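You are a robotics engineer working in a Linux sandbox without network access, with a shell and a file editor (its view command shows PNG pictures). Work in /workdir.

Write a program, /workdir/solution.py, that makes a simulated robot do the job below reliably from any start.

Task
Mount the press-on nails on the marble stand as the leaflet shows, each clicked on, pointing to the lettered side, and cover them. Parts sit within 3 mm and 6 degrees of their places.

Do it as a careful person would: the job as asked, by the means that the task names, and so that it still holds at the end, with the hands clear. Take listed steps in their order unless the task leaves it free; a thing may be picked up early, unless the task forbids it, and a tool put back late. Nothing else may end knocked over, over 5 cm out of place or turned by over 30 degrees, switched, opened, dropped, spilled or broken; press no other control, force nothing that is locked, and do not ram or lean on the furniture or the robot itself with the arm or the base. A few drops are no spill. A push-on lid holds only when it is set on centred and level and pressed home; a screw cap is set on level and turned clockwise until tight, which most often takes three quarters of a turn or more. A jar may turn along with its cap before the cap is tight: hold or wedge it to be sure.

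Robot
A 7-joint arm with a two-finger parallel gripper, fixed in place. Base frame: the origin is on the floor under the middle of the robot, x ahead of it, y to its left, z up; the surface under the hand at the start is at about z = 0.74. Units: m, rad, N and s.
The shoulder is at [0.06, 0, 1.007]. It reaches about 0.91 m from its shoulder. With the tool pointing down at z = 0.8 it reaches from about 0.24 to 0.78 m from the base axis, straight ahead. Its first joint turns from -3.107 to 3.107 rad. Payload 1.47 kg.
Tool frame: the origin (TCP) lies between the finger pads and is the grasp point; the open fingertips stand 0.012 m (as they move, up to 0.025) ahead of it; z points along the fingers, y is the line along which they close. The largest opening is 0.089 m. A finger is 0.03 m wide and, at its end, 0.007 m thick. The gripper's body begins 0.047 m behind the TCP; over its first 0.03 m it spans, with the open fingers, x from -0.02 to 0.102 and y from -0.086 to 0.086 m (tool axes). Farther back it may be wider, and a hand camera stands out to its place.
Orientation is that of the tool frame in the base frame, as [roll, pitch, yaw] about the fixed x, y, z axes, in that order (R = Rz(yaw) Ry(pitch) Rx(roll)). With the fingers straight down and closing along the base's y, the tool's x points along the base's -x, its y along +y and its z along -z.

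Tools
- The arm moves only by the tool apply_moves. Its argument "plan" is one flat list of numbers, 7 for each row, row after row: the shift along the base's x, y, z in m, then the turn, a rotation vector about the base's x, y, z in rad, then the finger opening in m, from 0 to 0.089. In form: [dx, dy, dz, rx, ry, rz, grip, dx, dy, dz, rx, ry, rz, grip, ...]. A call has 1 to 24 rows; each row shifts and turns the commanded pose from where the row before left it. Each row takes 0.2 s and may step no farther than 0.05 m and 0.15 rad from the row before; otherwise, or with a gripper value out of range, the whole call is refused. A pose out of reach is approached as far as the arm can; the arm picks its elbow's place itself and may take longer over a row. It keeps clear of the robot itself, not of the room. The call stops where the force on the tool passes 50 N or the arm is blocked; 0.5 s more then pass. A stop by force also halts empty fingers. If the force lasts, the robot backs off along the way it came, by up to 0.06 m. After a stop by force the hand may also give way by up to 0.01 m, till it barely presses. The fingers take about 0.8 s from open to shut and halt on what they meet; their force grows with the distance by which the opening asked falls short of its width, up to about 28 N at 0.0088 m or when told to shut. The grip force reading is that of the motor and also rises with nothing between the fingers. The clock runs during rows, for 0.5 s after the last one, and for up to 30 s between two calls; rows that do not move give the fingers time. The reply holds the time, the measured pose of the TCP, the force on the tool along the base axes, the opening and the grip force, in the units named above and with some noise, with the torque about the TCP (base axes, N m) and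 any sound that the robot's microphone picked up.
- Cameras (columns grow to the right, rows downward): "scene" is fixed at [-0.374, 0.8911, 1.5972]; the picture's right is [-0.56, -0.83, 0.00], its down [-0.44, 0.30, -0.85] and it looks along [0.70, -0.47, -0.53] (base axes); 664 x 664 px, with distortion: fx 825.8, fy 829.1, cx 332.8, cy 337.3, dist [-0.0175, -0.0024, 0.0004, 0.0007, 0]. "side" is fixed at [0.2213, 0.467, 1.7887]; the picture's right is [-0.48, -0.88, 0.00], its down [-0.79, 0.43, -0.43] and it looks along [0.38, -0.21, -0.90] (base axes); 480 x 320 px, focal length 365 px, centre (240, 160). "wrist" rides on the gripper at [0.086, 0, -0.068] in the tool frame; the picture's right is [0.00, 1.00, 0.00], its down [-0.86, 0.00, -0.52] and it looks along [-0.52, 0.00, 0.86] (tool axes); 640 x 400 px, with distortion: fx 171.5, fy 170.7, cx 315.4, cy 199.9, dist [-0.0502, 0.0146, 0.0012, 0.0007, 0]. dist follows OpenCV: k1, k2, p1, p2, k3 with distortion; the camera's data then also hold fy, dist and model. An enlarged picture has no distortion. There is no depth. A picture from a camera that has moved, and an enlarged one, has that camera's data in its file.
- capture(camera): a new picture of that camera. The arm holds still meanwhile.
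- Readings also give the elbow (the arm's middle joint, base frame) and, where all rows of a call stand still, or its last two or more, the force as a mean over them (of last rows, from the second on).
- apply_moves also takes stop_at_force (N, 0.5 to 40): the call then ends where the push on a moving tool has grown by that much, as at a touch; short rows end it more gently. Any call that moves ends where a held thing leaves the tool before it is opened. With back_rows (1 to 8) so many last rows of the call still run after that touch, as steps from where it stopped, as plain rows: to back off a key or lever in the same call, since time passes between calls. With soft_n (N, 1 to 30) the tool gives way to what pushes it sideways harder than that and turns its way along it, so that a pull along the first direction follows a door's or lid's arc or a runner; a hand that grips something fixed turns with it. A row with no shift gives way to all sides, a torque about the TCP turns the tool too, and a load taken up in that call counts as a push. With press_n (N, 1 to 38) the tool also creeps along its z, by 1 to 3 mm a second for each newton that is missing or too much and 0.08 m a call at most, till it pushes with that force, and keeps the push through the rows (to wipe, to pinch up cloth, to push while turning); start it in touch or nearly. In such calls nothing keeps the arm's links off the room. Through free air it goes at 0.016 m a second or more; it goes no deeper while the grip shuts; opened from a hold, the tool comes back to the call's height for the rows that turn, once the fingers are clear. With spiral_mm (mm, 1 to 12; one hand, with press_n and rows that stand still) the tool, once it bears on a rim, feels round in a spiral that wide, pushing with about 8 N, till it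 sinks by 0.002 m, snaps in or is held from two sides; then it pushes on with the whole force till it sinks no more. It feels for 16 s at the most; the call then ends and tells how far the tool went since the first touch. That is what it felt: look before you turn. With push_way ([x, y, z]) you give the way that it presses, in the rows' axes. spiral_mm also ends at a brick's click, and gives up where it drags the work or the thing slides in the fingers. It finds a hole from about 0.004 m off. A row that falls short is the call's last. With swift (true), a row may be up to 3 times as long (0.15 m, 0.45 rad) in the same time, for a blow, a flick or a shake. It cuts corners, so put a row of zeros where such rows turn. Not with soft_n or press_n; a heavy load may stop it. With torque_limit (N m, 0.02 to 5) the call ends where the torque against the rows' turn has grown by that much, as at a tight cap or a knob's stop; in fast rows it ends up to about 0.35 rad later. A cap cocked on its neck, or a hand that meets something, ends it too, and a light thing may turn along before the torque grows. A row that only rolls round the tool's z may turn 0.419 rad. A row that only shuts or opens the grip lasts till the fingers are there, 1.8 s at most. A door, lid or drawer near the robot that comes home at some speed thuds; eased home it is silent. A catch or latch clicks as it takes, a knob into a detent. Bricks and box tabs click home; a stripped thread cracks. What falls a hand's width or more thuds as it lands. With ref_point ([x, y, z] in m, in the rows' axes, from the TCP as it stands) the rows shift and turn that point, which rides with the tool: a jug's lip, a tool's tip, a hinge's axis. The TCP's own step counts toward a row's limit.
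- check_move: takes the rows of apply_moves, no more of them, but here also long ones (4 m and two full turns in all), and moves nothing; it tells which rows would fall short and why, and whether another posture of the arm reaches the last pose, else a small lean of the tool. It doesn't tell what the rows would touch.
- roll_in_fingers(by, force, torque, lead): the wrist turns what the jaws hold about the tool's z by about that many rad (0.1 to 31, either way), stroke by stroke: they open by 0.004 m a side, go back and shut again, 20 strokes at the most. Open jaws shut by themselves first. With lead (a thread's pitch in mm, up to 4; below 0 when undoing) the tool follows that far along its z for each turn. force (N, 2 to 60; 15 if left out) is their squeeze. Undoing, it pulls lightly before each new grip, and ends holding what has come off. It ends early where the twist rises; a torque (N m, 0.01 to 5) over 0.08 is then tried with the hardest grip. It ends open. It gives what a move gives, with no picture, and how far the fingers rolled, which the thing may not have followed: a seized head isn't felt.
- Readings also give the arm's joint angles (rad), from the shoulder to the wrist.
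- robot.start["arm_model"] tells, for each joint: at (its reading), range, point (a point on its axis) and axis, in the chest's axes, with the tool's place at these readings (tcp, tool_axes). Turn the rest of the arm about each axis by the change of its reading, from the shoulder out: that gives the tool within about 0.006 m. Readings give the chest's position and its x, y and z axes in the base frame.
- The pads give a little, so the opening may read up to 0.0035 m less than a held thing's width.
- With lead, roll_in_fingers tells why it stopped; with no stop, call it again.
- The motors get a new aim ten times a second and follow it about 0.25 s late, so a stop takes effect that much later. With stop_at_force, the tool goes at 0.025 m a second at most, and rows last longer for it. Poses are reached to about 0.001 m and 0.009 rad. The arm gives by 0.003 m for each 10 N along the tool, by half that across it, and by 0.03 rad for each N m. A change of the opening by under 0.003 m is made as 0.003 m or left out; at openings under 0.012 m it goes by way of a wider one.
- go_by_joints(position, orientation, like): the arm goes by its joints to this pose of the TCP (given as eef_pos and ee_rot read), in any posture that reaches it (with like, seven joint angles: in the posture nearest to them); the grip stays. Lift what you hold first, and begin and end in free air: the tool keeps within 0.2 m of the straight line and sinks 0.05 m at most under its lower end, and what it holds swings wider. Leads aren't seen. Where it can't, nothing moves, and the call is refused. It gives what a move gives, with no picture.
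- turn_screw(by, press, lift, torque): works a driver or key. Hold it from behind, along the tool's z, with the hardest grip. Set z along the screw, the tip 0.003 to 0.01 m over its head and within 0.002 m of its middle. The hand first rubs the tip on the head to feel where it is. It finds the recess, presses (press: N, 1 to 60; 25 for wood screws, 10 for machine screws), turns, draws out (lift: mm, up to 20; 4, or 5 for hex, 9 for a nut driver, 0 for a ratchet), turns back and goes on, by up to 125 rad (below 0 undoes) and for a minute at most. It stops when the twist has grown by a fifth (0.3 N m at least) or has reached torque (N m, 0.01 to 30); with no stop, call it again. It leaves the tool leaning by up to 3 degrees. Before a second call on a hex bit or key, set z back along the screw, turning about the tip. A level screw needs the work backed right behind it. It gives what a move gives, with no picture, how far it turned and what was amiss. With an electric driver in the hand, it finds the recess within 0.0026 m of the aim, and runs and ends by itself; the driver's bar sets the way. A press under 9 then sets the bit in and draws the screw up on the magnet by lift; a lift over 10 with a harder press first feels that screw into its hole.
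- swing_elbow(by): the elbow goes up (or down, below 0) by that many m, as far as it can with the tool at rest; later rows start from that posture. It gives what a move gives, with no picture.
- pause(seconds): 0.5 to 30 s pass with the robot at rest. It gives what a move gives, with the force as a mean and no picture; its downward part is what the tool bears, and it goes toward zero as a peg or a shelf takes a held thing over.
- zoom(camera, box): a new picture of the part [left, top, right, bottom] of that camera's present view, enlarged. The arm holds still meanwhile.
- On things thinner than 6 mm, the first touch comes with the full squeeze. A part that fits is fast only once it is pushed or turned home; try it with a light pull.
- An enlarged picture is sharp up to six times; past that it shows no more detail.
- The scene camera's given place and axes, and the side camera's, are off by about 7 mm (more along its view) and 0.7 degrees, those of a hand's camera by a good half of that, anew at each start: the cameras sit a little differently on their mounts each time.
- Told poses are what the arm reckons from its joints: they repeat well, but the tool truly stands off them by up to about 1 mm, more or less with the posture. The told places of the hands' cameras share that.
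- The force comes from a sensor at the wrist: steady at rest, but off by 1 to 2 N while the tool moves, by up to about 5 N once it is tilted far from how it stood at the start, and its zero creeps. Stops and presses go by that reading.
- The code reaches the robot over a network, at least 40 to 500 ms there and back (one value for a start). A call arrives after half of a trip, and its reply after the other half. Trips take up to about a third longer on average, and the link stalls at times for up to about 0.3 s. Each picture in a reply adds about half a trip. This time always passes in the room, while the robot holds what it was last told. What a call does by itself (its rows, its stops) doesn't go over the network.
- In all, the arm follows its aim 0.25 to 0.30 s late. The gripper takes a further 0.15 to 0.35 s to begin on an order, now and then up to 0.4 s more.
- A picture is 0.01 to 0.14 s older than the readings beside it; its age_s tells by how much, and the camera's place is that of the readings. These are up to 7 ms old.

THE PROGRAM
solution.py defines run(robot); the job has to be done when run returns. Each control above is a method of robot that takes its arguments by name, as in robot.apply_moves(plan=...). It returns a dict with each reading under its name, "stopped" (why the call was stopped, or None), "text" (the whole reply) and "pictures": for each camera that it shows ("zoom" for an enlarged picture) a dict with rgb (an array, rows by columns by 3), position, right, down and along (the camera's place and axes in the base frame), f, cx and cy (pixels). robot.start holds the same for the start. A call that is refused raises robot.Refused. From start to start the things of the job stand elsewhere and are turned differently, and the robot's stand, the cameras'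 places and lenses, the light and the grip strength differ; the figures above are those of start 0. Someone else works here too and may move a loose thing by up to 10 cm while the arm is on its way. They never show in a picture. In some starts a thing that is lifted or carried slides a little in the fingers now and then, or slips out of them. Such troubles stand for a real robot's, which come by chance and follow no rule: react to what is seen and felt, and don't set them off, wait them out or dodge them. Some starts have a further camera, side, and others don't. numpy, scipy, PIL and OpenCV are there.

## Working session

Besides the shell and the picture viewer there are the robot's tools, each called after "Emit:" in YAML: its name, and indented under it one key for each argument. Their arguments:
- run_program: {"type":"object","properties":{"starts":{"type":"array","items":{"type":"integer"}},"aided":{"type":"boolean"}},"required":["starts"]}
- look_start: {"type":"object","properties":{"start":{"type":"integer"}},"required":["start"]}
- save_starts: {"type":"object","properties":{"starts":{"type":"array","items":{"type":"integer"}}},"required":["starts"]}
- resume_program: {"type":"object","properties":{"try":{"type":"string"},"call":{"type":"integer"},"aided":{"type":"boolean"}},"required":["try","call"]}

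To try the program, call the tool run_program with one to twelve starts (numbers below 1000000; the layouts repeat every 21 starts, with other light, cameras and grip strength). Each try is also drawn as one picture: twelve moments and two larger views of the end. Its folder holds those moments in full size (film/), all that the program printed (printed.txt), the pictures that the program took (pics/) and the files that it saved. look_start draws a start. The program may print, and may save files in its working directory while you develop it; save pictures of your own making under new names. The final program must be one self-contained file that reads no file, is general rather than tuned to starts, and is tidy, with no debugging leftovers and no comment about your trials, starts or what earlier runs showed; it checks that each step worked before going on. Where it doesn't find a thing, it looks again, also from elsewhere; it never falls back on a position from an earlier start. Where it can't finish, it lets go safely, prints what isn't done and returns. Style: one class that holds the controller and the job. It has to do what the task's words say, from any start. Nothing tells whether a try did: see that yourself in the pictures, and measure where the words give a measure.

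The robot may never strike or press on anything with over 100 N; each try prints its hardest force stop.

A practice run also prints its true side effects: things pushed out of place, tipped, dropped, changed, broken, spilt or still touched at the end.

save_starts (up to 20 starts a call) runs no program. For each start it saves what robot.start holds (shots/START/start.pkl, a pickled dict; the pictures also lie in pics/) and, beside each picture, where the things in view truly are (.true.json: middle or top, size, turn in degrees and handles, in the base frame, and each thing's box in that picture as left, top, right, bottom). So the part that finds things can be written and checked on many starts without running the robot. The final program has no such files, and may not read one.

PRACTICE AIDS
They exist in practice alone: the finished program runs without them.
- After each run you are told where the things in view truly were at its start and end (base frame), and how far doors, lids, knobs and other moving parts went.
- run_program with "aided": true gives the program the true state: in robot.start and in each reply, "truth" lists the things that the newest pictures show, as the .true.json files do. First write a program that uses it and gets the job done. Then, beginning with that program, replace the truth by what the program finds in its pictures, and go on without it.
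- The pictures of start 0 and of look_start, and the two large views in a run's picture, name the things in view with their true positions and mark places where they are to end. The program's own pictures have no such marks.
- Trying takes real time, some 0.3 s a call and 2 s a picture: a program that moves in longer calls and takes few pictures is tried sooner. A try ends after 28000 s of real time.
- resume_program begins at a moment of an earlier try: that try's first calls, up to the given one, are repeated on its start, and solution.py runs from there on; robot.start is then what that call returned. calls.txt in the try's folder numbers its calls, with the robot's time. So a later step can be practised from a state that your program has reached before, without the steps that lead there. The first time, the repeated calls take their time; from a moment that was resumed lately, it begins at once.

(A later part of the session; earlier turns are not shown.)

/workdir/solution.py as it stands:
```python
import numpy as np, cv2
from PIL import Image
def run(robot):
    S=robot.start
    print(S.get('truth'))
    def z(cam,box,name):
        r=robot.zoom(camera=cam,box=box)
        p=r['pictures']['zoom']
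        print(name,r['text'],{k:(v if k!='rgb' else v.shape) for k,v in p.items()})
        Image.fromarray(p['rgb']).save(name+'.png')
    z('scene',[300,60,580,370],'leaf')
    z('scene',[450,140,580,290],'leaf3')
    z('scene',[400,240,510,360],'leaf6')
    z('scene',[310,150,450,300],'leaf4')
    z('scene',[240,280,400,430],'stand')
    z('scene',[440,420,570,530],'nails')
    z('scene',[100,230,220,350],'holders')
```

Emit:
run_program:
  starts: [1]
  aided: true

```text
start 1: the program ran to its end; ended at 3 s after 7 calls; force stops 0; side effects: none; picture: runs/003_start1/film.png
truly, at the start (base frame, m): marble nail stand middle [0.552, 0.1, 0.753], turned -89.0 degrees; nail tip holder middle [0.46, 0.28, 0.763], turned 23.0 degrees; nail tip holder middle [0.483, 0.502, 0.749], turned -91.0 degrees; nail tip holder middle [0.553, 0.385, 0.771], turned -94.0 degrees; nail tip holder middle [0.732, 0.351, 0.763], turned -154.0 degrees; nail tip holder middle [0.477, 0.375, 0.749], turned -83.0 degrees; clear dust cover middle [0.64, 0.105, 0.782], turned -90.0 degrees; red press-on nail middle [0.599, -0.331, 0.756], turned -73.0 degrees; pink press-on nail middle [0.441, 0.094, 0.748], turned 116.0 degrees; white press-on nail middle [0.608, -0.277, 0.756], turned 176.0 degrees; purple press-on nail middle [0.554, -0.215, 0.756], turned -91.0 degrees; blue press-on nail middle [0.585, -0.176, 0.754], turned 13.0 degrees; tip holder board middle [0.563, 0.384, 0.744], turned -94.0 degrees
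truly, at the end (base frame, m): marble nail stand middle [0.552, 0.1, 0.753], turned -89.0 degrees; nail tip holder middle [0.46, 0.28, 0.763], turned 23.0 degrees; nail tip holder middle [0.483, 0.502, 0.749], turned -91.0 degrees; nail tip holder middle [0.553, 0.385, 0.771], turned -94.0 degrees; nail tip holder middle [0.732, 0.351, 0.763], turned -154.0 degrees; nail tip holder middle [0.477, 0.375, 0.749], turned -83.0 degrees; clear dust cover middle [0.64, 0.105, 0.782], turned -90.0 degrees; red press-on nail middle [0.599, -0.331, 0.756], turned -73.0 degrees; pink press-on nail middle [0.441, 0.094, 0.748], turned 116.0 degrees; white press-on nail middle [0.608, -0.277, 0.756], turned 176.0 degrees; purple press-on nail middle [0.554, -0.215, 0.756], turned -91.0 degrees; blue press-on nail middle [0.585, -0.176, 0.754], turned 13.0 degrees; tip holder board middle [0.563, 0.384, 0.744], turned -94.0 degrees
48, 0.765]}, {'name': 'blue press-on nail', 'centre': [0.585, -0.176, 0.754], 'size': [0.012, 0.026, 0.017], 'yaw': 13.0, 'tilt': 94, 'foot_top_z': [0.747, 0.761]}, {'name': 'tip holder board', 'centre': [0.563, 0.384, 0.744], 'size': [0.28, 0.09, 0.008], 'yaw': -94.0, 'tilt': 0, 'foot_top_z': [0.74, 0.748]}]
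leaf 2.14 times; it has an f, cx and cy of its own {'position': array([ 0.019 , -0.4322,  1.9466]), 'right': array([ 0.6702, -0.7421,  0.    ]), 'down': array([-0.616 , -0.5563, -0.5578]), 'along': array([ 0.4139,  0.3738, -0.83  ]), 'f': 1867.0, 'cx': 101.6, 'cy': 594.0, 'age_s': 0.032, 'rgb': (664, 664, 3)}
leaf3 4.43 times; it has an f, cx and cy of its own {'position': array([ 0.019 , -0.4322,  1.9466]), 'right': array([ 0.6702, -0.7421,  0.    ]), 'down': array([-0.616 , -0.5563, -0.5578]), 'along': array([ 0.4139,  0.3738, -0.83  ]), 'f': 3858.9, 'cx': -476.4, 'cy': 872.7, 'age_s': 0.044, 'rgb': (664, 664, 3)}
leaf6 5.55 times; it has an f, cx and cy of its own {'position': array([ 0.019 , -0.4322,  1.9466]), 'right': array([ 0.6702, -0.7421,  0.    ]), 'down': array([-0.616 , -0.5563, -0.5578]), 'along': array([ 0.4139,  0.3738, -0.83  ]), 'f': 4834.8, 'cx': -346.5, 'cy': 538.5, 'age_s': 0.042, 'rgb': (664, 664, 3)}
leaf4 4.44 times; it has an f, cx and cy of its own {'position': array([ 0.019 , -0.4322,  1.9466]), 'right': array([ 0.6702, -0.7421,  0.    ]), 'down': array([-0.616 , -0.5563, -0.5578]), 'along': array([ 0.4139,  0.3738, -0.83  ]), 'f': 3865.2, 'cx': 122.4, 'cy': 828.9, 'age_s': 0.04, 'rgb': (664, 664, 3)}
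stand 4.15 times; it has an f, cx and cy of its own {'position': array([ 0.019 , -0.4322,  1.9466]), 'right': array([ 0.6702, -0.7421,  0.    ]), 'down': array([-0.616 , -0.5563, -0.5578]), 'along': array([ 0.4139,  0.3738, -0.83  ]), 'f': 3613.2, 'cx': 385.2, 'cy': 258.6, 'age_s': 0.035, 'rgb': (664, 664, 3)}
nails 5.10 times; it has an f, cx and cy of its own {'position': array([ 0.019 , -0.4322,  1.9466]), 'right': array([ 0.6702, -0.7421,  0.    ]), 'down': array([-0.616 , -0.5563, -0.5578]), 'along': array([ 0.4139,  0.3738, -0.83  ]), 'f': 4438.5, 'cx': -546.5, 'cy': -367.6, 'age_s': 0.043, 'rgb': (664, 664, 3)}
holders 5.51 times; it has an f, cx and cy of its own {'position': array([ 0.019 , -0.4322,  1.9466]), 'right': array([ 0.6702, -0.7421,  0.    ]), 'down': array([-0.616 , -0.5563, -0.5578]), 'along': array([ 0.4139,  0.3738, -0.83  ]), 'f': 4802.1, 'cx': 1286.1, 'cy': 592.4, 'age_s': 0.035, 'rgb': (664, 664, 3)}
```

```bash
cd /workdir; ls -R runs/003_start1 | head -60; cat > mont.py <<'E'
import sys
from PIL import Image, ImageDraw
out=sys.argv[1]; cols=int(sys.argv[2]); w=int(sys.argv[3]); fs=sys.argv[4:]
ims=[Image.open(f).convert('RGB') for f in fs]
ims=[i.resize((w,int(i.height*w/i.width)),Image.LANCZOS) for i in ims]
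h=max(i.height for i in ims)
W=Image.new('RGB',(cols*w,h*((len(ims)+cols-1)//cols)))
for k,i in enumerate(ims):
    ImageDraw.Draw(i).text((2,2),fs[k].split('/')[-1],fill=(255,0,0))
    W.paste(i,((k%cols)*w,(k//cols)*h))
W.save(out)
E
D=runs/003_start1; python3 mont.py pics/a.png 2 664 $D/leaf.png $D/leaf3.png $D/leaf6.png $D/leaf4.png;  python3 mont.py pics/b.png 3 600 $D/stand.png $D/nails.png $D/holders.png
```

```text
runs/003_start1:
calls.txt
film
film.png
holders.png
leaf.png
leaf3.png
leaf4.png
leaf6.png
nails.png
pics
printed.txt
solution.py
stand.png

runs/003_start1/film:
00_0s.png
01_0s.png
02_0s.png
03_0s.png
04_0s.png
05_0s.png
06_3s.png
07_3s.png
08_3s.png
09_3s.png
10_3s.png
11_3s.png

runs/003_start1/pics:
000_scene.json
000_scene.png
000_side.json
000_side.png
000_wrist.json
000_wrist.png
001_zoom.json
001_zoom.png
002_zoom.json
002_zoom.png
003_zoom.json
003_zoom.png
004_zoom.json
004_zoom.png
005_zoom.json
005_zoom.png
006_zoom.json
006_zoom.png
007_zoom.json
007_zoom.png
```

View /workdir/pics/a.png

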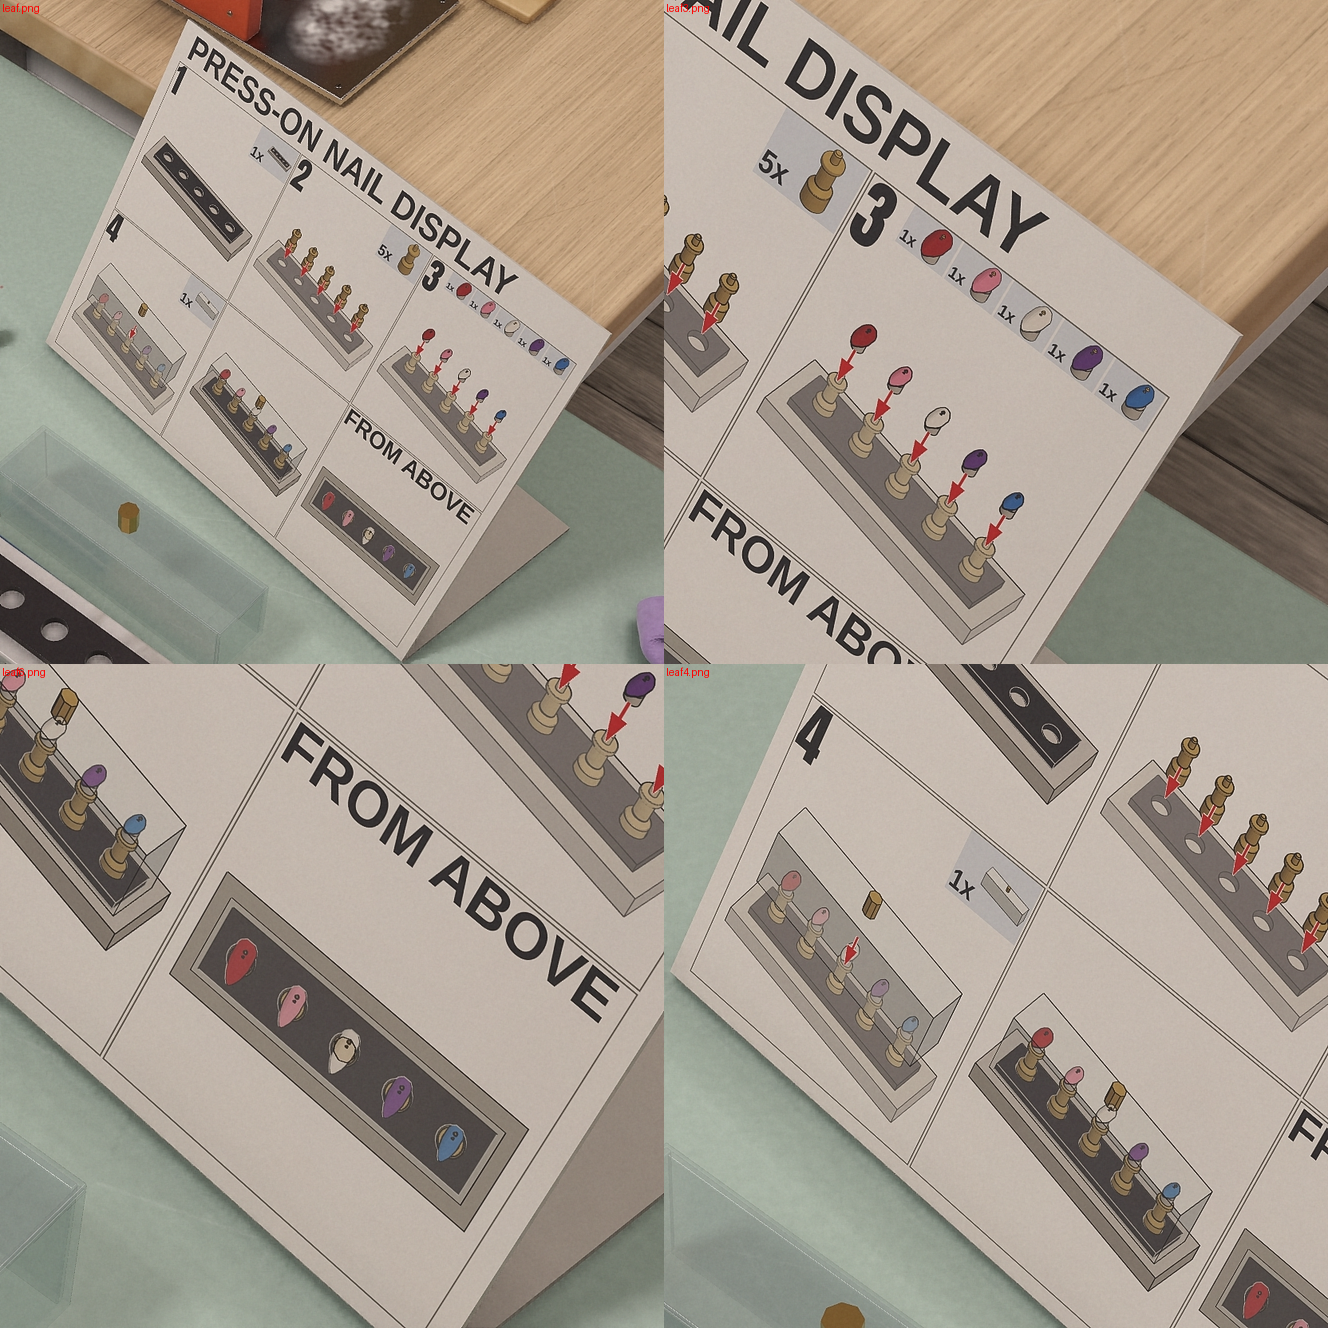

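View /workdir/pics/b.png

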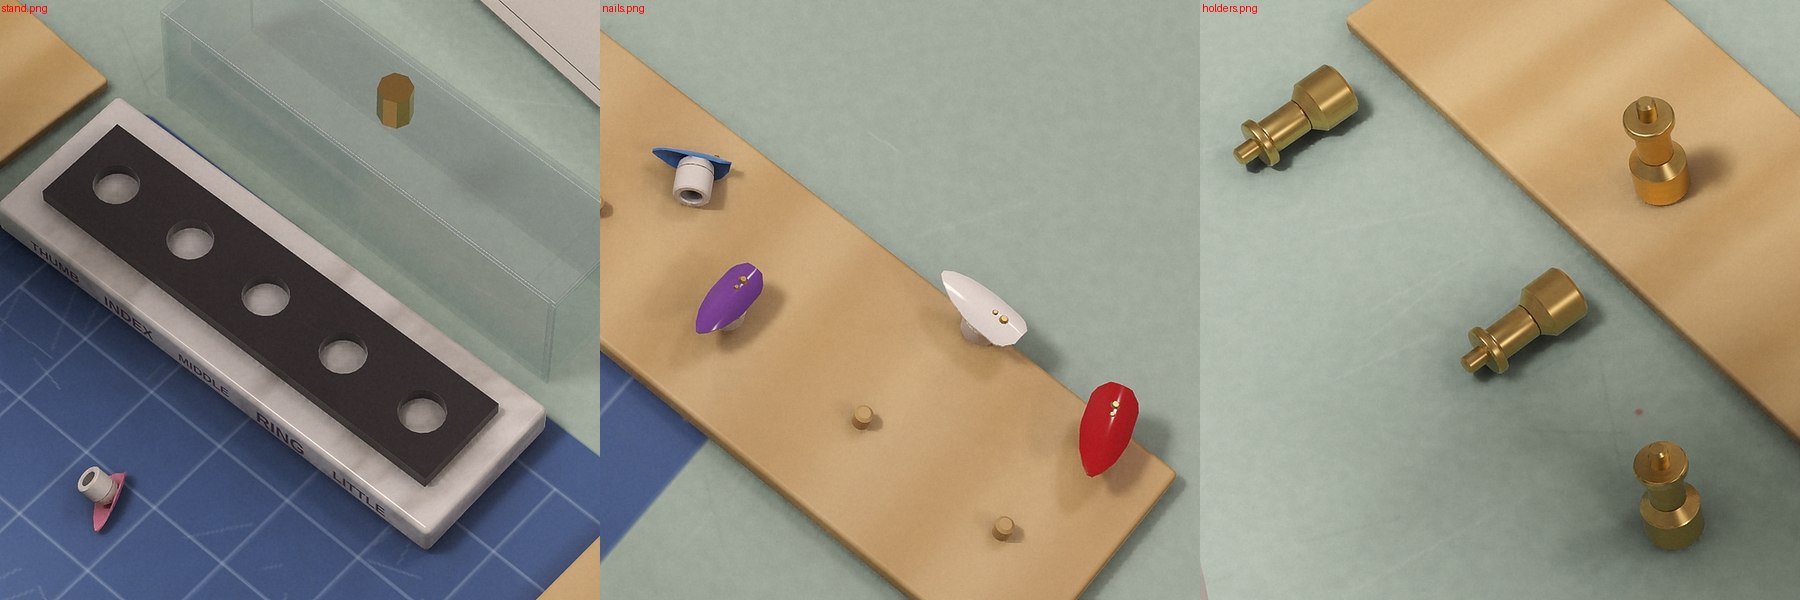

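```bash
cd /workdir; cat > devlib.py <<'E'
import numpy as np, cv2, pickle, time, json
from PIL import Image
from scipy.spatial.transform import Rotation as Rot
def Rz(a): return Rot.from_rotvec([0,0,a]).as_matrix()
def Ry(a): return Rot.from_rotvec([0,a,0]).as_matrix()
def Rx(a): return Rot.from_rotvec([a,0,0]).as_matrix()
DOWN=np.diag([-1.,1,-1])
D=np.radians
def ori(yaw=0,lean=0):
    return Rz(yaw)@Ry(-lean)@DOWN
class Dev:
    def __init__(s,robot):
        s.r=robot; s.last=robot.start; s.grip=min(.089,robot.start['width']); s.n=0; s.up(robot.start); s.verbose=True
    def up(s,r):
        s.last=r
        if 'eef_pos' in r:
            s.p=np.array(r['eef_pos'],float); s.R=Rot.from_euler('xyz',r['ee_rot']).as_matrix(); s.q=r.get('joint angles'); s.w=r['width']
        if r.get('truth'): s.truth=r['truth']
        return r
    def go(s,p=None,R=None,grip=None,step=.04,rstep=.14,**kw):
        p=s.p if p is None else np.array(p,float); R=s.R if R is None else R
        if grip is not None: s.grip=grip
        dp=p-s.p; dr=Rot.from_matrix(R@s.R.T).as_rotvec()
        n=int(max(1,np.ceil(np.linalg.norm(dp)/step),np.ceil(np.linalg.norm(dr)/rstep)))
        row=[*(dp/n),*(dr/n),s.grip]
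        while n>0:
            k=min(n,24); n-=k
            t=time.time()
            r=s.up(s.r.apply_moves(plan=[float(x) for x in row*k],**kw))
            if r['stopped']: break
        if s.verbose: print('go',np.round(p,4),'->',np.round(s.p,4),'rerr %.2f'%np.degrees(Rot.from_matrix(R@s.R.T).magnitude()),'w',s.w,'F',r['ft_force'],r['stopped'],'t',r['time'],'%.1fs'%(time.time()-t),list(r.get('pictures',{})))
        return r
    def cam(s):
        return s.p+s.R@[.086,0,-.068], s.R@np.array([[0,1,0],[-.8559,0,-.5171],[-.5171,0,.8559]]).T
    def shot(s,name,P,half=.03,cam='wrist'):
        c=s.r.start['pictures'][cam] if cam in s.r.start.get('pictures',{}) else None
        if cam=='wrist': o,A=s.cam(); f,cx,cy,W,H=171.5,315.4,199.9,640,400; k1,k2=-.0502,.0146
        else: o=c['position']; A=np.array([c['right'],c['down'],c['along']]).T; f,cx,cy=c['f'],c['cx'],c['cy']; H,W=c['rgb'].shape[:2]; k1=k2=0
        v=A.T@(np.array(P)-o); x=v[:2]/v[2]; r2=x@x; x=x*(1+k1*r2+k2*r2*r2)
        u=x*f+[cx,cy]; h=max(f*half/v[2],H/12); w=h*W/H
        box=[int(round(max(0,u[0]-w))),int(round(max(0,u[1]-h))),int(round(min(W,u[0]+w))),int(round(min(H,u[1]+h)))]
        r=s.r.zoom(camera=cam,box=box); pic=r['pictures']['zoom']
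        s.save(name,pic); return pic
    def save(s,name,pic):
        Image.fromarray(pic['rgb']).save(name+'.png')
        pickle.dump(dict(pic={k:v for k,v in pic.items() if k!='rgb'},p=s.p,R=s.R,q=s.q,w=s.w),open(name+'.pkl','wb'))
    def thing(s,name,k=0):
        t=s.truth; t=t['things'] if isinstance(t,dict) else t
        return [x for x in t if x['name'].startswith(name)][k]
    def view(s,P,yaw,lean,dist,off=0):
        R=ori(yaw,lean); d=R@Ry(off)@np.array([-.5171,0,.8559])
        return np.array(P)-d*dist-R@[.086,0,-.068],R
E
cat > mk.sh <<'E'
#!/bin/bash
cat devlib.py $1 > solution.py
E
chmod +x mk.sh
cat > e.py <<'E'
def run(robot):
    import os; print(os.getcwd(),os.path.exists('/workdir/devlib.py'))
    d=Dev(robot)
    r=d.go([.45,0,.9],ori())
    print(r['text'],r.keys())
    r=d.go([.45,0,.9],ori())
    r=d.go([.45,0,.9],ori())
    print(robot.check_move(plan=[.5,0,0,0,0,0,.05]))
    print(robot.check_move(plan=[.05,0,0,0,0,0,.05]))
    for g in (.089,.06,.04,.02,.0):
        d.go(grip=g); r=robot.capture(camera='wrist'); d.save('w%02d'%(g*1000),r['pictures']['wrist'])
        d.shot('f%02d'%(g*1000),d.p+d.R@[0,0,.01],.04)
        d.shot('s%02d'%(g*1000),d.p+d.R@[0,0,-.03],.11,'scene')
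    print(r['text'],r.keys())
    print(robot.pause(seconds=.5))
E
./mk.sh e.py
```

```text
(no output)
```

Emit:
run_program:
  starts: [2]

```text
start 2: the program ran to its end; ended at 26 s after 26 calls; force stops 0; side effects: none; picture: runs/004_start2/film.png
truly, at the start (base frame, m): marble nail stand middle [0.535, -0.011, 0.753], turned -86.0 degrees; nail tip holder middle [0.543, 0.24, 0.771], turned 101.0 degrees; nail tip holder middle [0.653, 0.208, 0.763], turned 3.0 degrees; nail tip holder middle [0.519, 0.283, 0.771], turned -90.0 degrees; nail tip holder middle [0.745, 0.258, 0.763], turned 96.0 degrees; nail tip holder middle [0.62, 0.435, 0.763], turned -67.0 degrees; clear dust cover middle [0.642, -0.001, 0.782], turned -92.0 degrees; red press-on nail middle [0.767, -0.256, 0.748], turned 135.0 degrees; pink press-on nail middle [0.454, -0.118, 0.748], turned -8.0 degrees; white press-on nail middle [0.576, -0.413, 0.756], turned -144.0 degrees; purple press-on nail middle [0.545, -0.295, 0.756], turned -92.0 degrees; blue press-on nail middle [0.533, -0.227, 0.754], turned -140.0 degrees; tip holder board middle [0.529, 0.283, 0.744], turned -90.0 degrees; nail display leaflet middle [0.813, 0.002, 0.873], turned -82.0 degrees
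truly, at the end (base frame, m): marble nail stand middle [0.535, -0.011, 0.753], turned -86.0 degrees; nail tip holder middle [0.543, 0.24, 0.771], turned 101.0 degrees; nail tip holder middle [0.653, 0.208, 0.763], turned 3.0 degrees; nail tip holder middle [0.519, 0.283, 0.771], turned -90.0 degrees; nail tip holder middle [0.745, 0.258, 0.763], turned 96.0 degrees; nail tip holder middle [0.62, 0.435, 0.763], turned -67.0 degrees; clear dust cover middle [0.642, -0.001, 0.782], turned -92.0 degrees; red press-on nail middle [0.767, -0.256, 0.748], turned 135.0 degrees; pink press-on nail middle [0.454, -0.118, 0.748], turned -8.0 degrees; white press-on nail middle [0.576, -0.413, 0.756], turned -144.0 degrees; purple press-on nail middle [0.545, -0.295, 0.756], turned -92.0 degrees; blue press-on nail middle [0.533, -0.227, 0.754], turned -140.0 degrees; tip holder board middle [0.529, 0.283, 0.744], turned -90.0 degrees; nail tip board middle [0.557, -0.295, 0.747], turned -92.0 degrees; nail display leaflet middle [0.813, 0.002, 0.873], turned -82.0 degrees
 0.0], [0.0, 1.0, 0.0], [0.0, 0.0, 1.0]] dict_keys(['stopped', 'text', 'time', 'eef_pos', 'ee_rot', 'ft_force', 'moment', 'width', 'grip_force', 'joint angles', 'elbow', "joints allow a turn about the tool's z of", 'chest position', 'chest axes', 'pictures'])
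go [0.45 0.   0.9 ] -> [ 4.504e-01 -3.000e-04  8.998e-01] rerr 0.04 w 0.0889 F [0.0, 0.0, 0.0] None t 2.8 0.7s []
go [0.45 0.   0.9 ] -> [ 4.503e-01 -2.000e-04  8.998e-01] rerr 0.04 w 0.0889 F [-0.1, 0.1, 0.0] None t 4.0 0.8s []
{'stopped': None, 'text': 'would fall short: row 1 (row 1: the arm is stretched; short by 0.181 m and 0.0 rad; no clear posture reaches the last pose from here)', 'would fall short': 'row 1 (row 1: the arm is stretched; short by 0.181 m and 0.0 rad; no clear posture reaches the last pose from here)', 'pictures': {}}
{'stopped': None, 'text': 'every row is in reach', 'every row is in reach': '', 'pictures': {}}
go [ 4.503e-01 -2.000e-04  8.998e-01] -> [ 4.503e-01 -3.000e-04  8.998e-01] rerr 0.00 w 0.0889 F [-0.1, 0.0, 0.1] None t 6.0 0.7s []
go [ 4.503e-01 -3.000e-04  8.998e-01] -> [ 4.504e-01 -3.000e-04  8.998e-01] rerr 0.00 w 0.0601 F [-0.2, 0.1, 0.1] None t 10.0 1.3s []
go [ 4.504e-01 -3.000e-04  8.998e-01] -> [ 4.504e-01 -3.000e-04  8.998e-01] rerr 0.00 w 0.04 F [-0.1, 0.1, 0.1] None t 13.8 1.2s []
go [ 4.504e-01 -3.000e-04  8.998e-01] -> [ 4.503e-01 -2.000e-04  8.998e-01] rerr 0.00 w 0.02 F [-0.1, 0.0, 0.2] None t 17.7 1.3s []
go [ 4.503e-01 -2.000e-04  8.998e-01] -> [ 4.503e-01 -2.000e-04  8.998e-01] rerr 0.00 w 0.0 F [0.0, 0.0, 0.0] None t 21.7 1.3s []
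taken dict_keys(['stopped', 'text', 'taken', 'pictures'])
{'stopped': None, 'text': 'time: 25.3\neef_pos: [0.4503, -0.0002, 0.8998]\nee_rot: [-3.142, 0.0, 3.141]\nft_force: [-0.1, -0.1, 0.1]\nmean force: [-0.14, -0.03, 0.09]\nmoment: [0.0, -0.02, 0.0]\nwidth: 0.0\ngrip_force: 22.4\njoint angles: [1.47, -0.85, -1.293, 2.365, -0.869, 1.237, -2.464]\nelbow: [0.089, -0.215, 1.2107]\nchest position: [-0.0001, 0.0001, 1.0068]\nchest axes: [[1.0, 0.0, 0.0], [0.0, 1.0, 0.0], [0.0, 0.0, 1.0]]', 'time': 25.3, 'eef_pos': [0.4503, -0.0002, 0.8998], 'ee_rot': [-3.142, 0.0, 3.141], 'ft_force': [-0.1, -0.1, 0.1], 'mean force': [-0.14, -0.03, 0.09], 'moment': [0.0, -0.02, 0.0], 'width': 0.0, 'grip_force': 22.4, 'joint angles': [1.47, -0.85, -1.293, 2.365, -0.869, 1.237, -2.464], 'elbow': [0.089, -0.215, 1.2107], 'chest position': [-0.0001, 0.0001, 1.0068], 'chest axes': [[1.0, 0.0, 0.0], [0.0, 1.0, 0.0], [0.0, 0.0, 1.0]], 'pictures': {}}
```

```bash
cd /workdir; D=runs/004_start2; head -20 $D/printed.txt | cut -c1-300; python3 mont.py pics/a.png 3 600 $D/w40.png $D/f40.png $D/f20.png $D/f00.png $D/w00.png $D/w89.png;  python3 mont.py pics/b.png 3 500 $D/s89.png $D/s40.png $D/s00.png; cat $D/calls.txt | head -8 | cut -c1-200
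```

```text
/workdir/runs/004_start2 True
go [0.45 0.   0.9 ] -> [ 4.494e-01 -1.000e-04  8.999e-01] rerr 0.15 w 0.0889 F [-0.1, 0.0, 0.0] None t 1.6 1.0s []
time: 1.6
eef_pos: [0.4494, -0.0001, 0.8999]
ee_rot: [3.14, -0.002, 3.141]
ft_force: [-0.1, 0.0, 0.0]
moment: [-0.01, -0.02, -0.01]
width: 0.0889
grip_force: 0.2
joint angles: [1.468, -0.852, -1.29, 2.367, -0.867, 1.239, -2.464]
elbow: [0.088, -0.215, 1.2109]
joints allow a turn about the tool's z of: [6.109, -0.698]
chest position: [-0.0001, 0.0001, 1.0068]
chest axes: [[1.0, 0.0, 0.0], [0.0, 1.0, 0.0], [0.0, 0.0, 1.0]] dict_keys(['stopped', 'text', 'time', 'eef_pos', 'ee_rot', 'ft_force', 'moment', 'width', 'grip_force', 'joint angles', 'elbow', "joints allow a turn about the tool's z of", 'chest position', 'chest axes', 'pictures'])
go [0.45 0.   0.9 ] -> [ 4.504e-01 -3.000e-04  8.998e-01] rerr 0.04 w 0.0889 F [0.0, 0.0, 0.0] None t 2.8 0.7s []
go [0.45 0.   0.9 ] -> [ 4.503e-01 -2.000e-04  8.998e-01] rerr 0.04 w 0.0889 F [-0.1, 0.1, 0.0] None t 4.0 0.8s []
{'stopped': None, 'text': 'would fall short: row 1 (row 1: the arm is stretched; short by 0.181 m and 0.0 rad; no clear posture reaches the last pose from here)', 'would fall short': 'row 1 (row 1: the arm is stretched; short by 0.181 m and 0.0 rad; no clear posture reaches the last pose from here)'
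{'stopped': None, 'text': 'every row is in reach', 'every row is in reach': '', 'pictures': {}}
go [ 4.503e-01 -2.000e-04  8.998e-01] -> [ 4.503e-01 -3.000e-04  8.998e-01] rerr 0.00 w 0.0889 F [-0.1, 0.0, 0.1] None t 6.0 0.7s []
go [ 4.503e-01 -3.000e-04  8.998e-01] -> [ 4.504e-01 -3.000e-04  8.998e-01] rerr 0.00 w 0.0601 F [-0.2, 0.1, 0.1] None t 10.0 1.3s []
1 1.6 s apply_moves
2 2.8 s apply_moves
3 4.0 s apply_moves
4 4.5 s check_move
5 4.9 s check_move
6 6.0 s apply_moves
7 6.4 s capture
8 7.1 s zoom
```

View /workdir/pics/a.png

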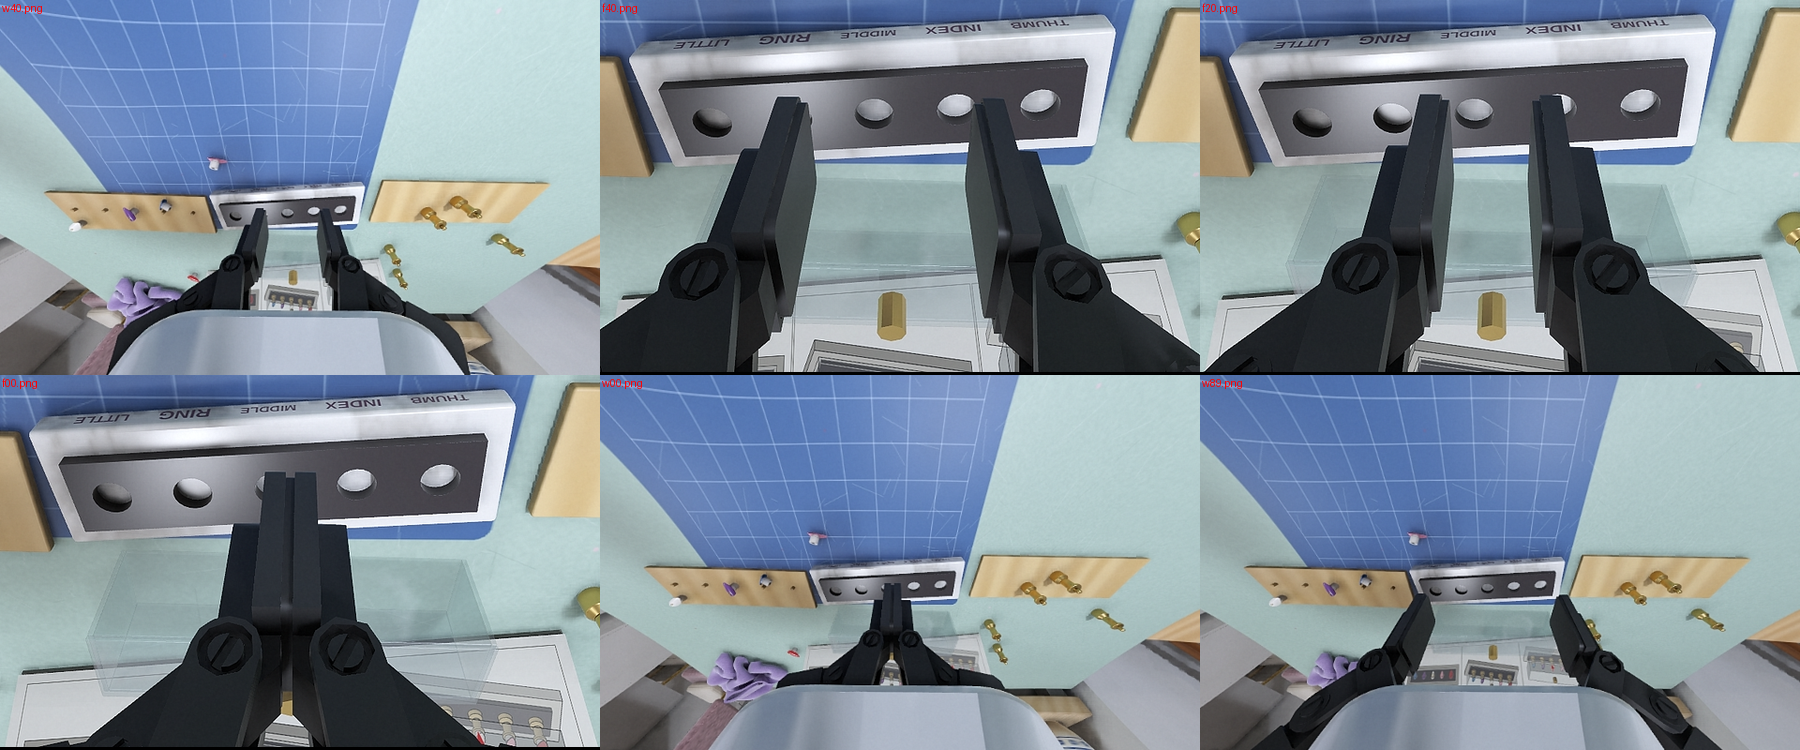

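View /workdir/pics/b.png

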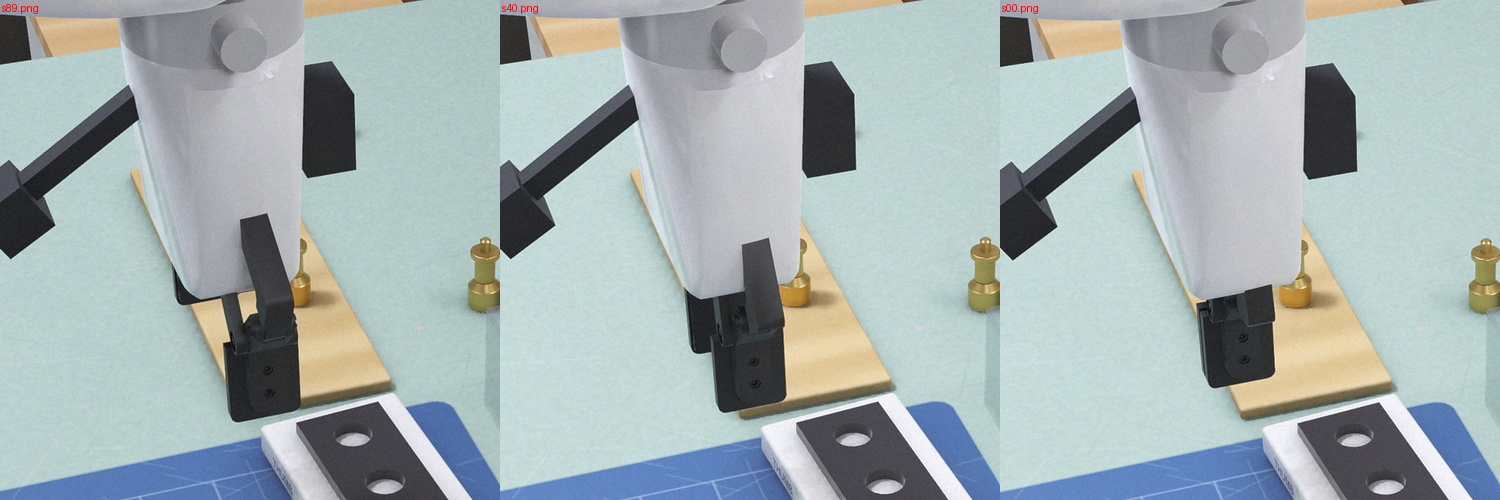

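```bash
cd /workdir; cat > e.py <<'E'
def run(robot):
    d=Dev(robot); d.verbose=False
    T={t['name'].split()[0]:t for t in (d.truth['things'] if isinstance(d.truth,dict) else d.truth)}
    d.go([.45,-.2,.9],ori())
    def orbit(name,P,views,half=.02):
        for i,(yaw,lean,dist,off) in enumerate(views):
            p,R=d.view(P,D(yaw),D(lean),dist,D(off))
            print(name,i,np.round(p,3))
            d.go(p,R); d.go(p,R)
            d.shot('%s_%d'%(name,i),P,half)
    V=[(0,0,.15,0),(-45,0,.15,0),(-90,0,.15,0),(-135,0,.15,0),(-90,0,.12,30),(-45,25,.16,0),(0,25,.16,0),(0,0,.12,30),(45,0,.15,0),(90,0,.15,0),(45,25,.16,0),(0,0,.15,0)]
    for n in ('purple','blue','pink','white','red'):
        orbit(n,T[n]['centre'],V)
E
./mk.sh e.py
```

```text
(no output)
```

Emit:
run_program:
  starts: [1]
  aided: true

```text
start 1: the program ran to its end; ended at 179 s after 181 calls; force stops 0; side effects: none; picture: runs/005_start1/film.png
truly, at the start (base frame, m): marble nail stand middle [0.552, 0.1, 0.753], turned -89.0 degrees; nail tip holder middle [0.46, 0.28, 0.763], turned 23.0 degrees; nail tip holder middle [0.483, 0.502, 0.749], turned -91.0 degrees; nail tip holder middle [0.553, 0.385, 0.771], turned -94.0 degrees; nail tip holder middle [0.732, 0.351, 0.763], turned -154.0 degrees; nail tip holder middle [0.477, 0.375, 0.749], turned -83.0 degrees; clear dust cover middle [0.64, 0.105, 0.782], turned -90.0 degrees; red press-on nail middle [0.599, -0.331, 0.756], turned -73.0 degrees; pink press-on nail middle [0.441, 0.094, 0.748], turned 116.0 degrees; white press-on nail middle [0.608, -0.277, 0.756], turned 176.0 degrees; purple press-on nail middle [0.554, -0.215, 0.756], turned -91.0 degrees; blue press-on nail middle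 [0.585, -0.176, 0.754], turned 13.0 degrees; tip holder board middle [0.563, 0.384, 0.744], turned -94.0 degrees
truly, at the end (base frame, m): marble nail stand middle [0.552, 0.1, 0.753], turned -89.0 degrees; nail tip holder middle [0.46, 0.28, 0.763], turned 23.0 degrees; nail tip holder middle [0.483, 0.502, 0.749], turned -91.0 degrees; nail tip holder middle [0.553, 0.385, 0.771], turned -94.0 degrees; nail tip holder middle [0.732, 0.351, 0.763], turned -154.0 degrees; nail tip holder middle [0.477, 0.375, 0.749], turned -83.0 degrees; clear dust cover middle [0.64, 0.105, 0.782], turned -90.0 degrees; red press-on nail middle [0.599, -0.331, 0.756], turned -73.0 degrees; pink press-on nail middle [0.441, 0.094, 0.748], turned 116.0 degrees; white press-on nail middle [0.608, -0.277, 0.756], turned 176.0 degrees; purple press-on nail middle [0.554, -0.215, 0.756], turned -91.0 degrees; blue press-on nail middle [0.585, -0.176, 0.754], turned 13.0 degrees; nail tip board middle [0.566, -0.215, 0.747], turned -91.0 degrees; purple towel middle [0.891, -0.34, 0.763], its own corners [[0.895, -0.259, 0.743], [0.78, -0.357, 0.749], [0.991, -0.399, 0.743], [0.859, -0.266, 0.788]], 27% lying open
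purple 0 [ 0.562 -0.215  0.816]
purple 1 [ 0.56  -0.221  0.816]
purple 2 [ 0.554 -0.223  0.816]
purple 3 [ 0.548 -0.221  0.816]
purple 4 [ 0.554 -0.299  0.808]
purple 5 [ 0.535 -0.196  0.82 ]
purple 6 [ 0.528 -0.215  0.82 ]
purple 7 [ 0.638 -0.215  0.808]
purple 8 [ 0.56  -0.209  0.816]
purple 9 [ 0.554 -0.207  0.816]
purple 10 [ 0.535 -0.234  0.82 ]
purple 11 [ 0.562 -0.215  0.816]
blue 0 [ 0.593 -0.176  0.814]
blue 1 [ 0.591 -0.182  0.814]
blue 2 [ 0.585 -0.184  0.814]
blue 3 [ 0.579 -0.182  0.814]
blue 4 [ 0.585 -0.26   0.806]
blue 5 [ 0.566 -0.157  0.818]
blue 6 [ 0.559 -0.176  0.818]
blue 7 [ 0.669 -0.176  0.806]
blue 8 [ 0.591 -0.17   0.814]
blue 9 [ 0.585 -0.168  0.814]
blue 10 [ 0.566 -0.195  0.818]
blue 11 [ 0.593 -0.176  0.814]
pink 0 [0.449 0.094 0.808]
pink 1 [0.447 0.088 0.808]
pink 2 [0.441 0.086 0.808]
pink 3 [0.435 0.088 0.808]
pink 4 [0.441 0.01  0.8  ]
pink 5 [0.422 0.113 0.812]
pink 6 [0.415 0.094 0.812]
pink 7 [0.525 0.094 0.8  ]
pink 8 [0.447 0.1   0.808]
pink 9 [0.441 0.102 0.808]
pink 10 [0.422 0.075 0.812]
pink 11 [0.449 0.094 0.808]
white 0 [ 0.616 -0.277  0.816]
white 1 [ 0.614 -0.283  0.816]
white 2 [ 0.608 -0.285  0.816]
white 3 [ 0.602 -0.283  0.816]
white 4 [ 0.608 -0.361  0.808]
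white 5 [ 0.589 -0.258  0.82 ]
white 6 [ 0.582 -0.277  0.82 ]
white 7 [ 0.692 -0.277  0.808]
white 8 [ 0.614 -0.271  0.816]
white 9 [ 0.608 -0.269  0.816]
white 10 [ 0.589 -0.296  0.82 ]
white 11 [ 0.616 -0.277  0.816]
red 0 [ 0.607 -0.331  0.816]
red 1 [ 0.605 -0.337  0.816]
red 2 [ 0.599 -0.339  0.816]
red 3 [ 0.593 -0.337  0.816]
red 4 [ 0.599 -0.415  0.808]
red 5 [ 0.58  -0.312  0.82 ]
red 6 [ 0.573 -0.331  0.82 ]
red 7 [ 0.683 -0.331  0.808]
red 8 [ 0.605 -0.325  0.816]
red 9 [ 0.599 -0.323  0.816]
red 10 [ 0.58 -0.35  0.82]
red 11 [ 0.607 -0.331  0.816]
```

```bash
cd /workdir; D=runs/005_start1; cat > crop.py <<'E'
import sys
from PIL import Image, ImageDraw
out=sys.argv[1]; cols=int(sys.argv[2]); w=int(sys.argv[3]); frac=float(sys.argv[4]); fs=sys.argv[5:]
W=Image.new('RGB',(cols*w,w*((len(fs)+cols-1)//cols)))
for k,f in enumerate(fs):
    i=Image.open(f).convert('RGB'); h=min(i.size)*frac/2
    i=i.crop((int(i.width/2-h),int(i.height/2-h),int(i.width/2+h),int(i.height/2+h))).resize((w,w),Image.LANCZOS)
    ImageDraw.Draw(i).text((2,2),f.split('/')[-1],fill=(255,0,0))
    W.paste(i,((k%cols)*w,(k//cols)*w))
W.save(out)
E
python3 crop.py pics/a.png 6 300 .8 $D/purple_{0,2,3,4,5,6}.png $D/blue_{0,2,4,7,9,6}.png $D/pink_{0,2,3,4,7,9}.png $D/white_{0,2,4,6,7,9}.png
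```

```text
(no output)
```

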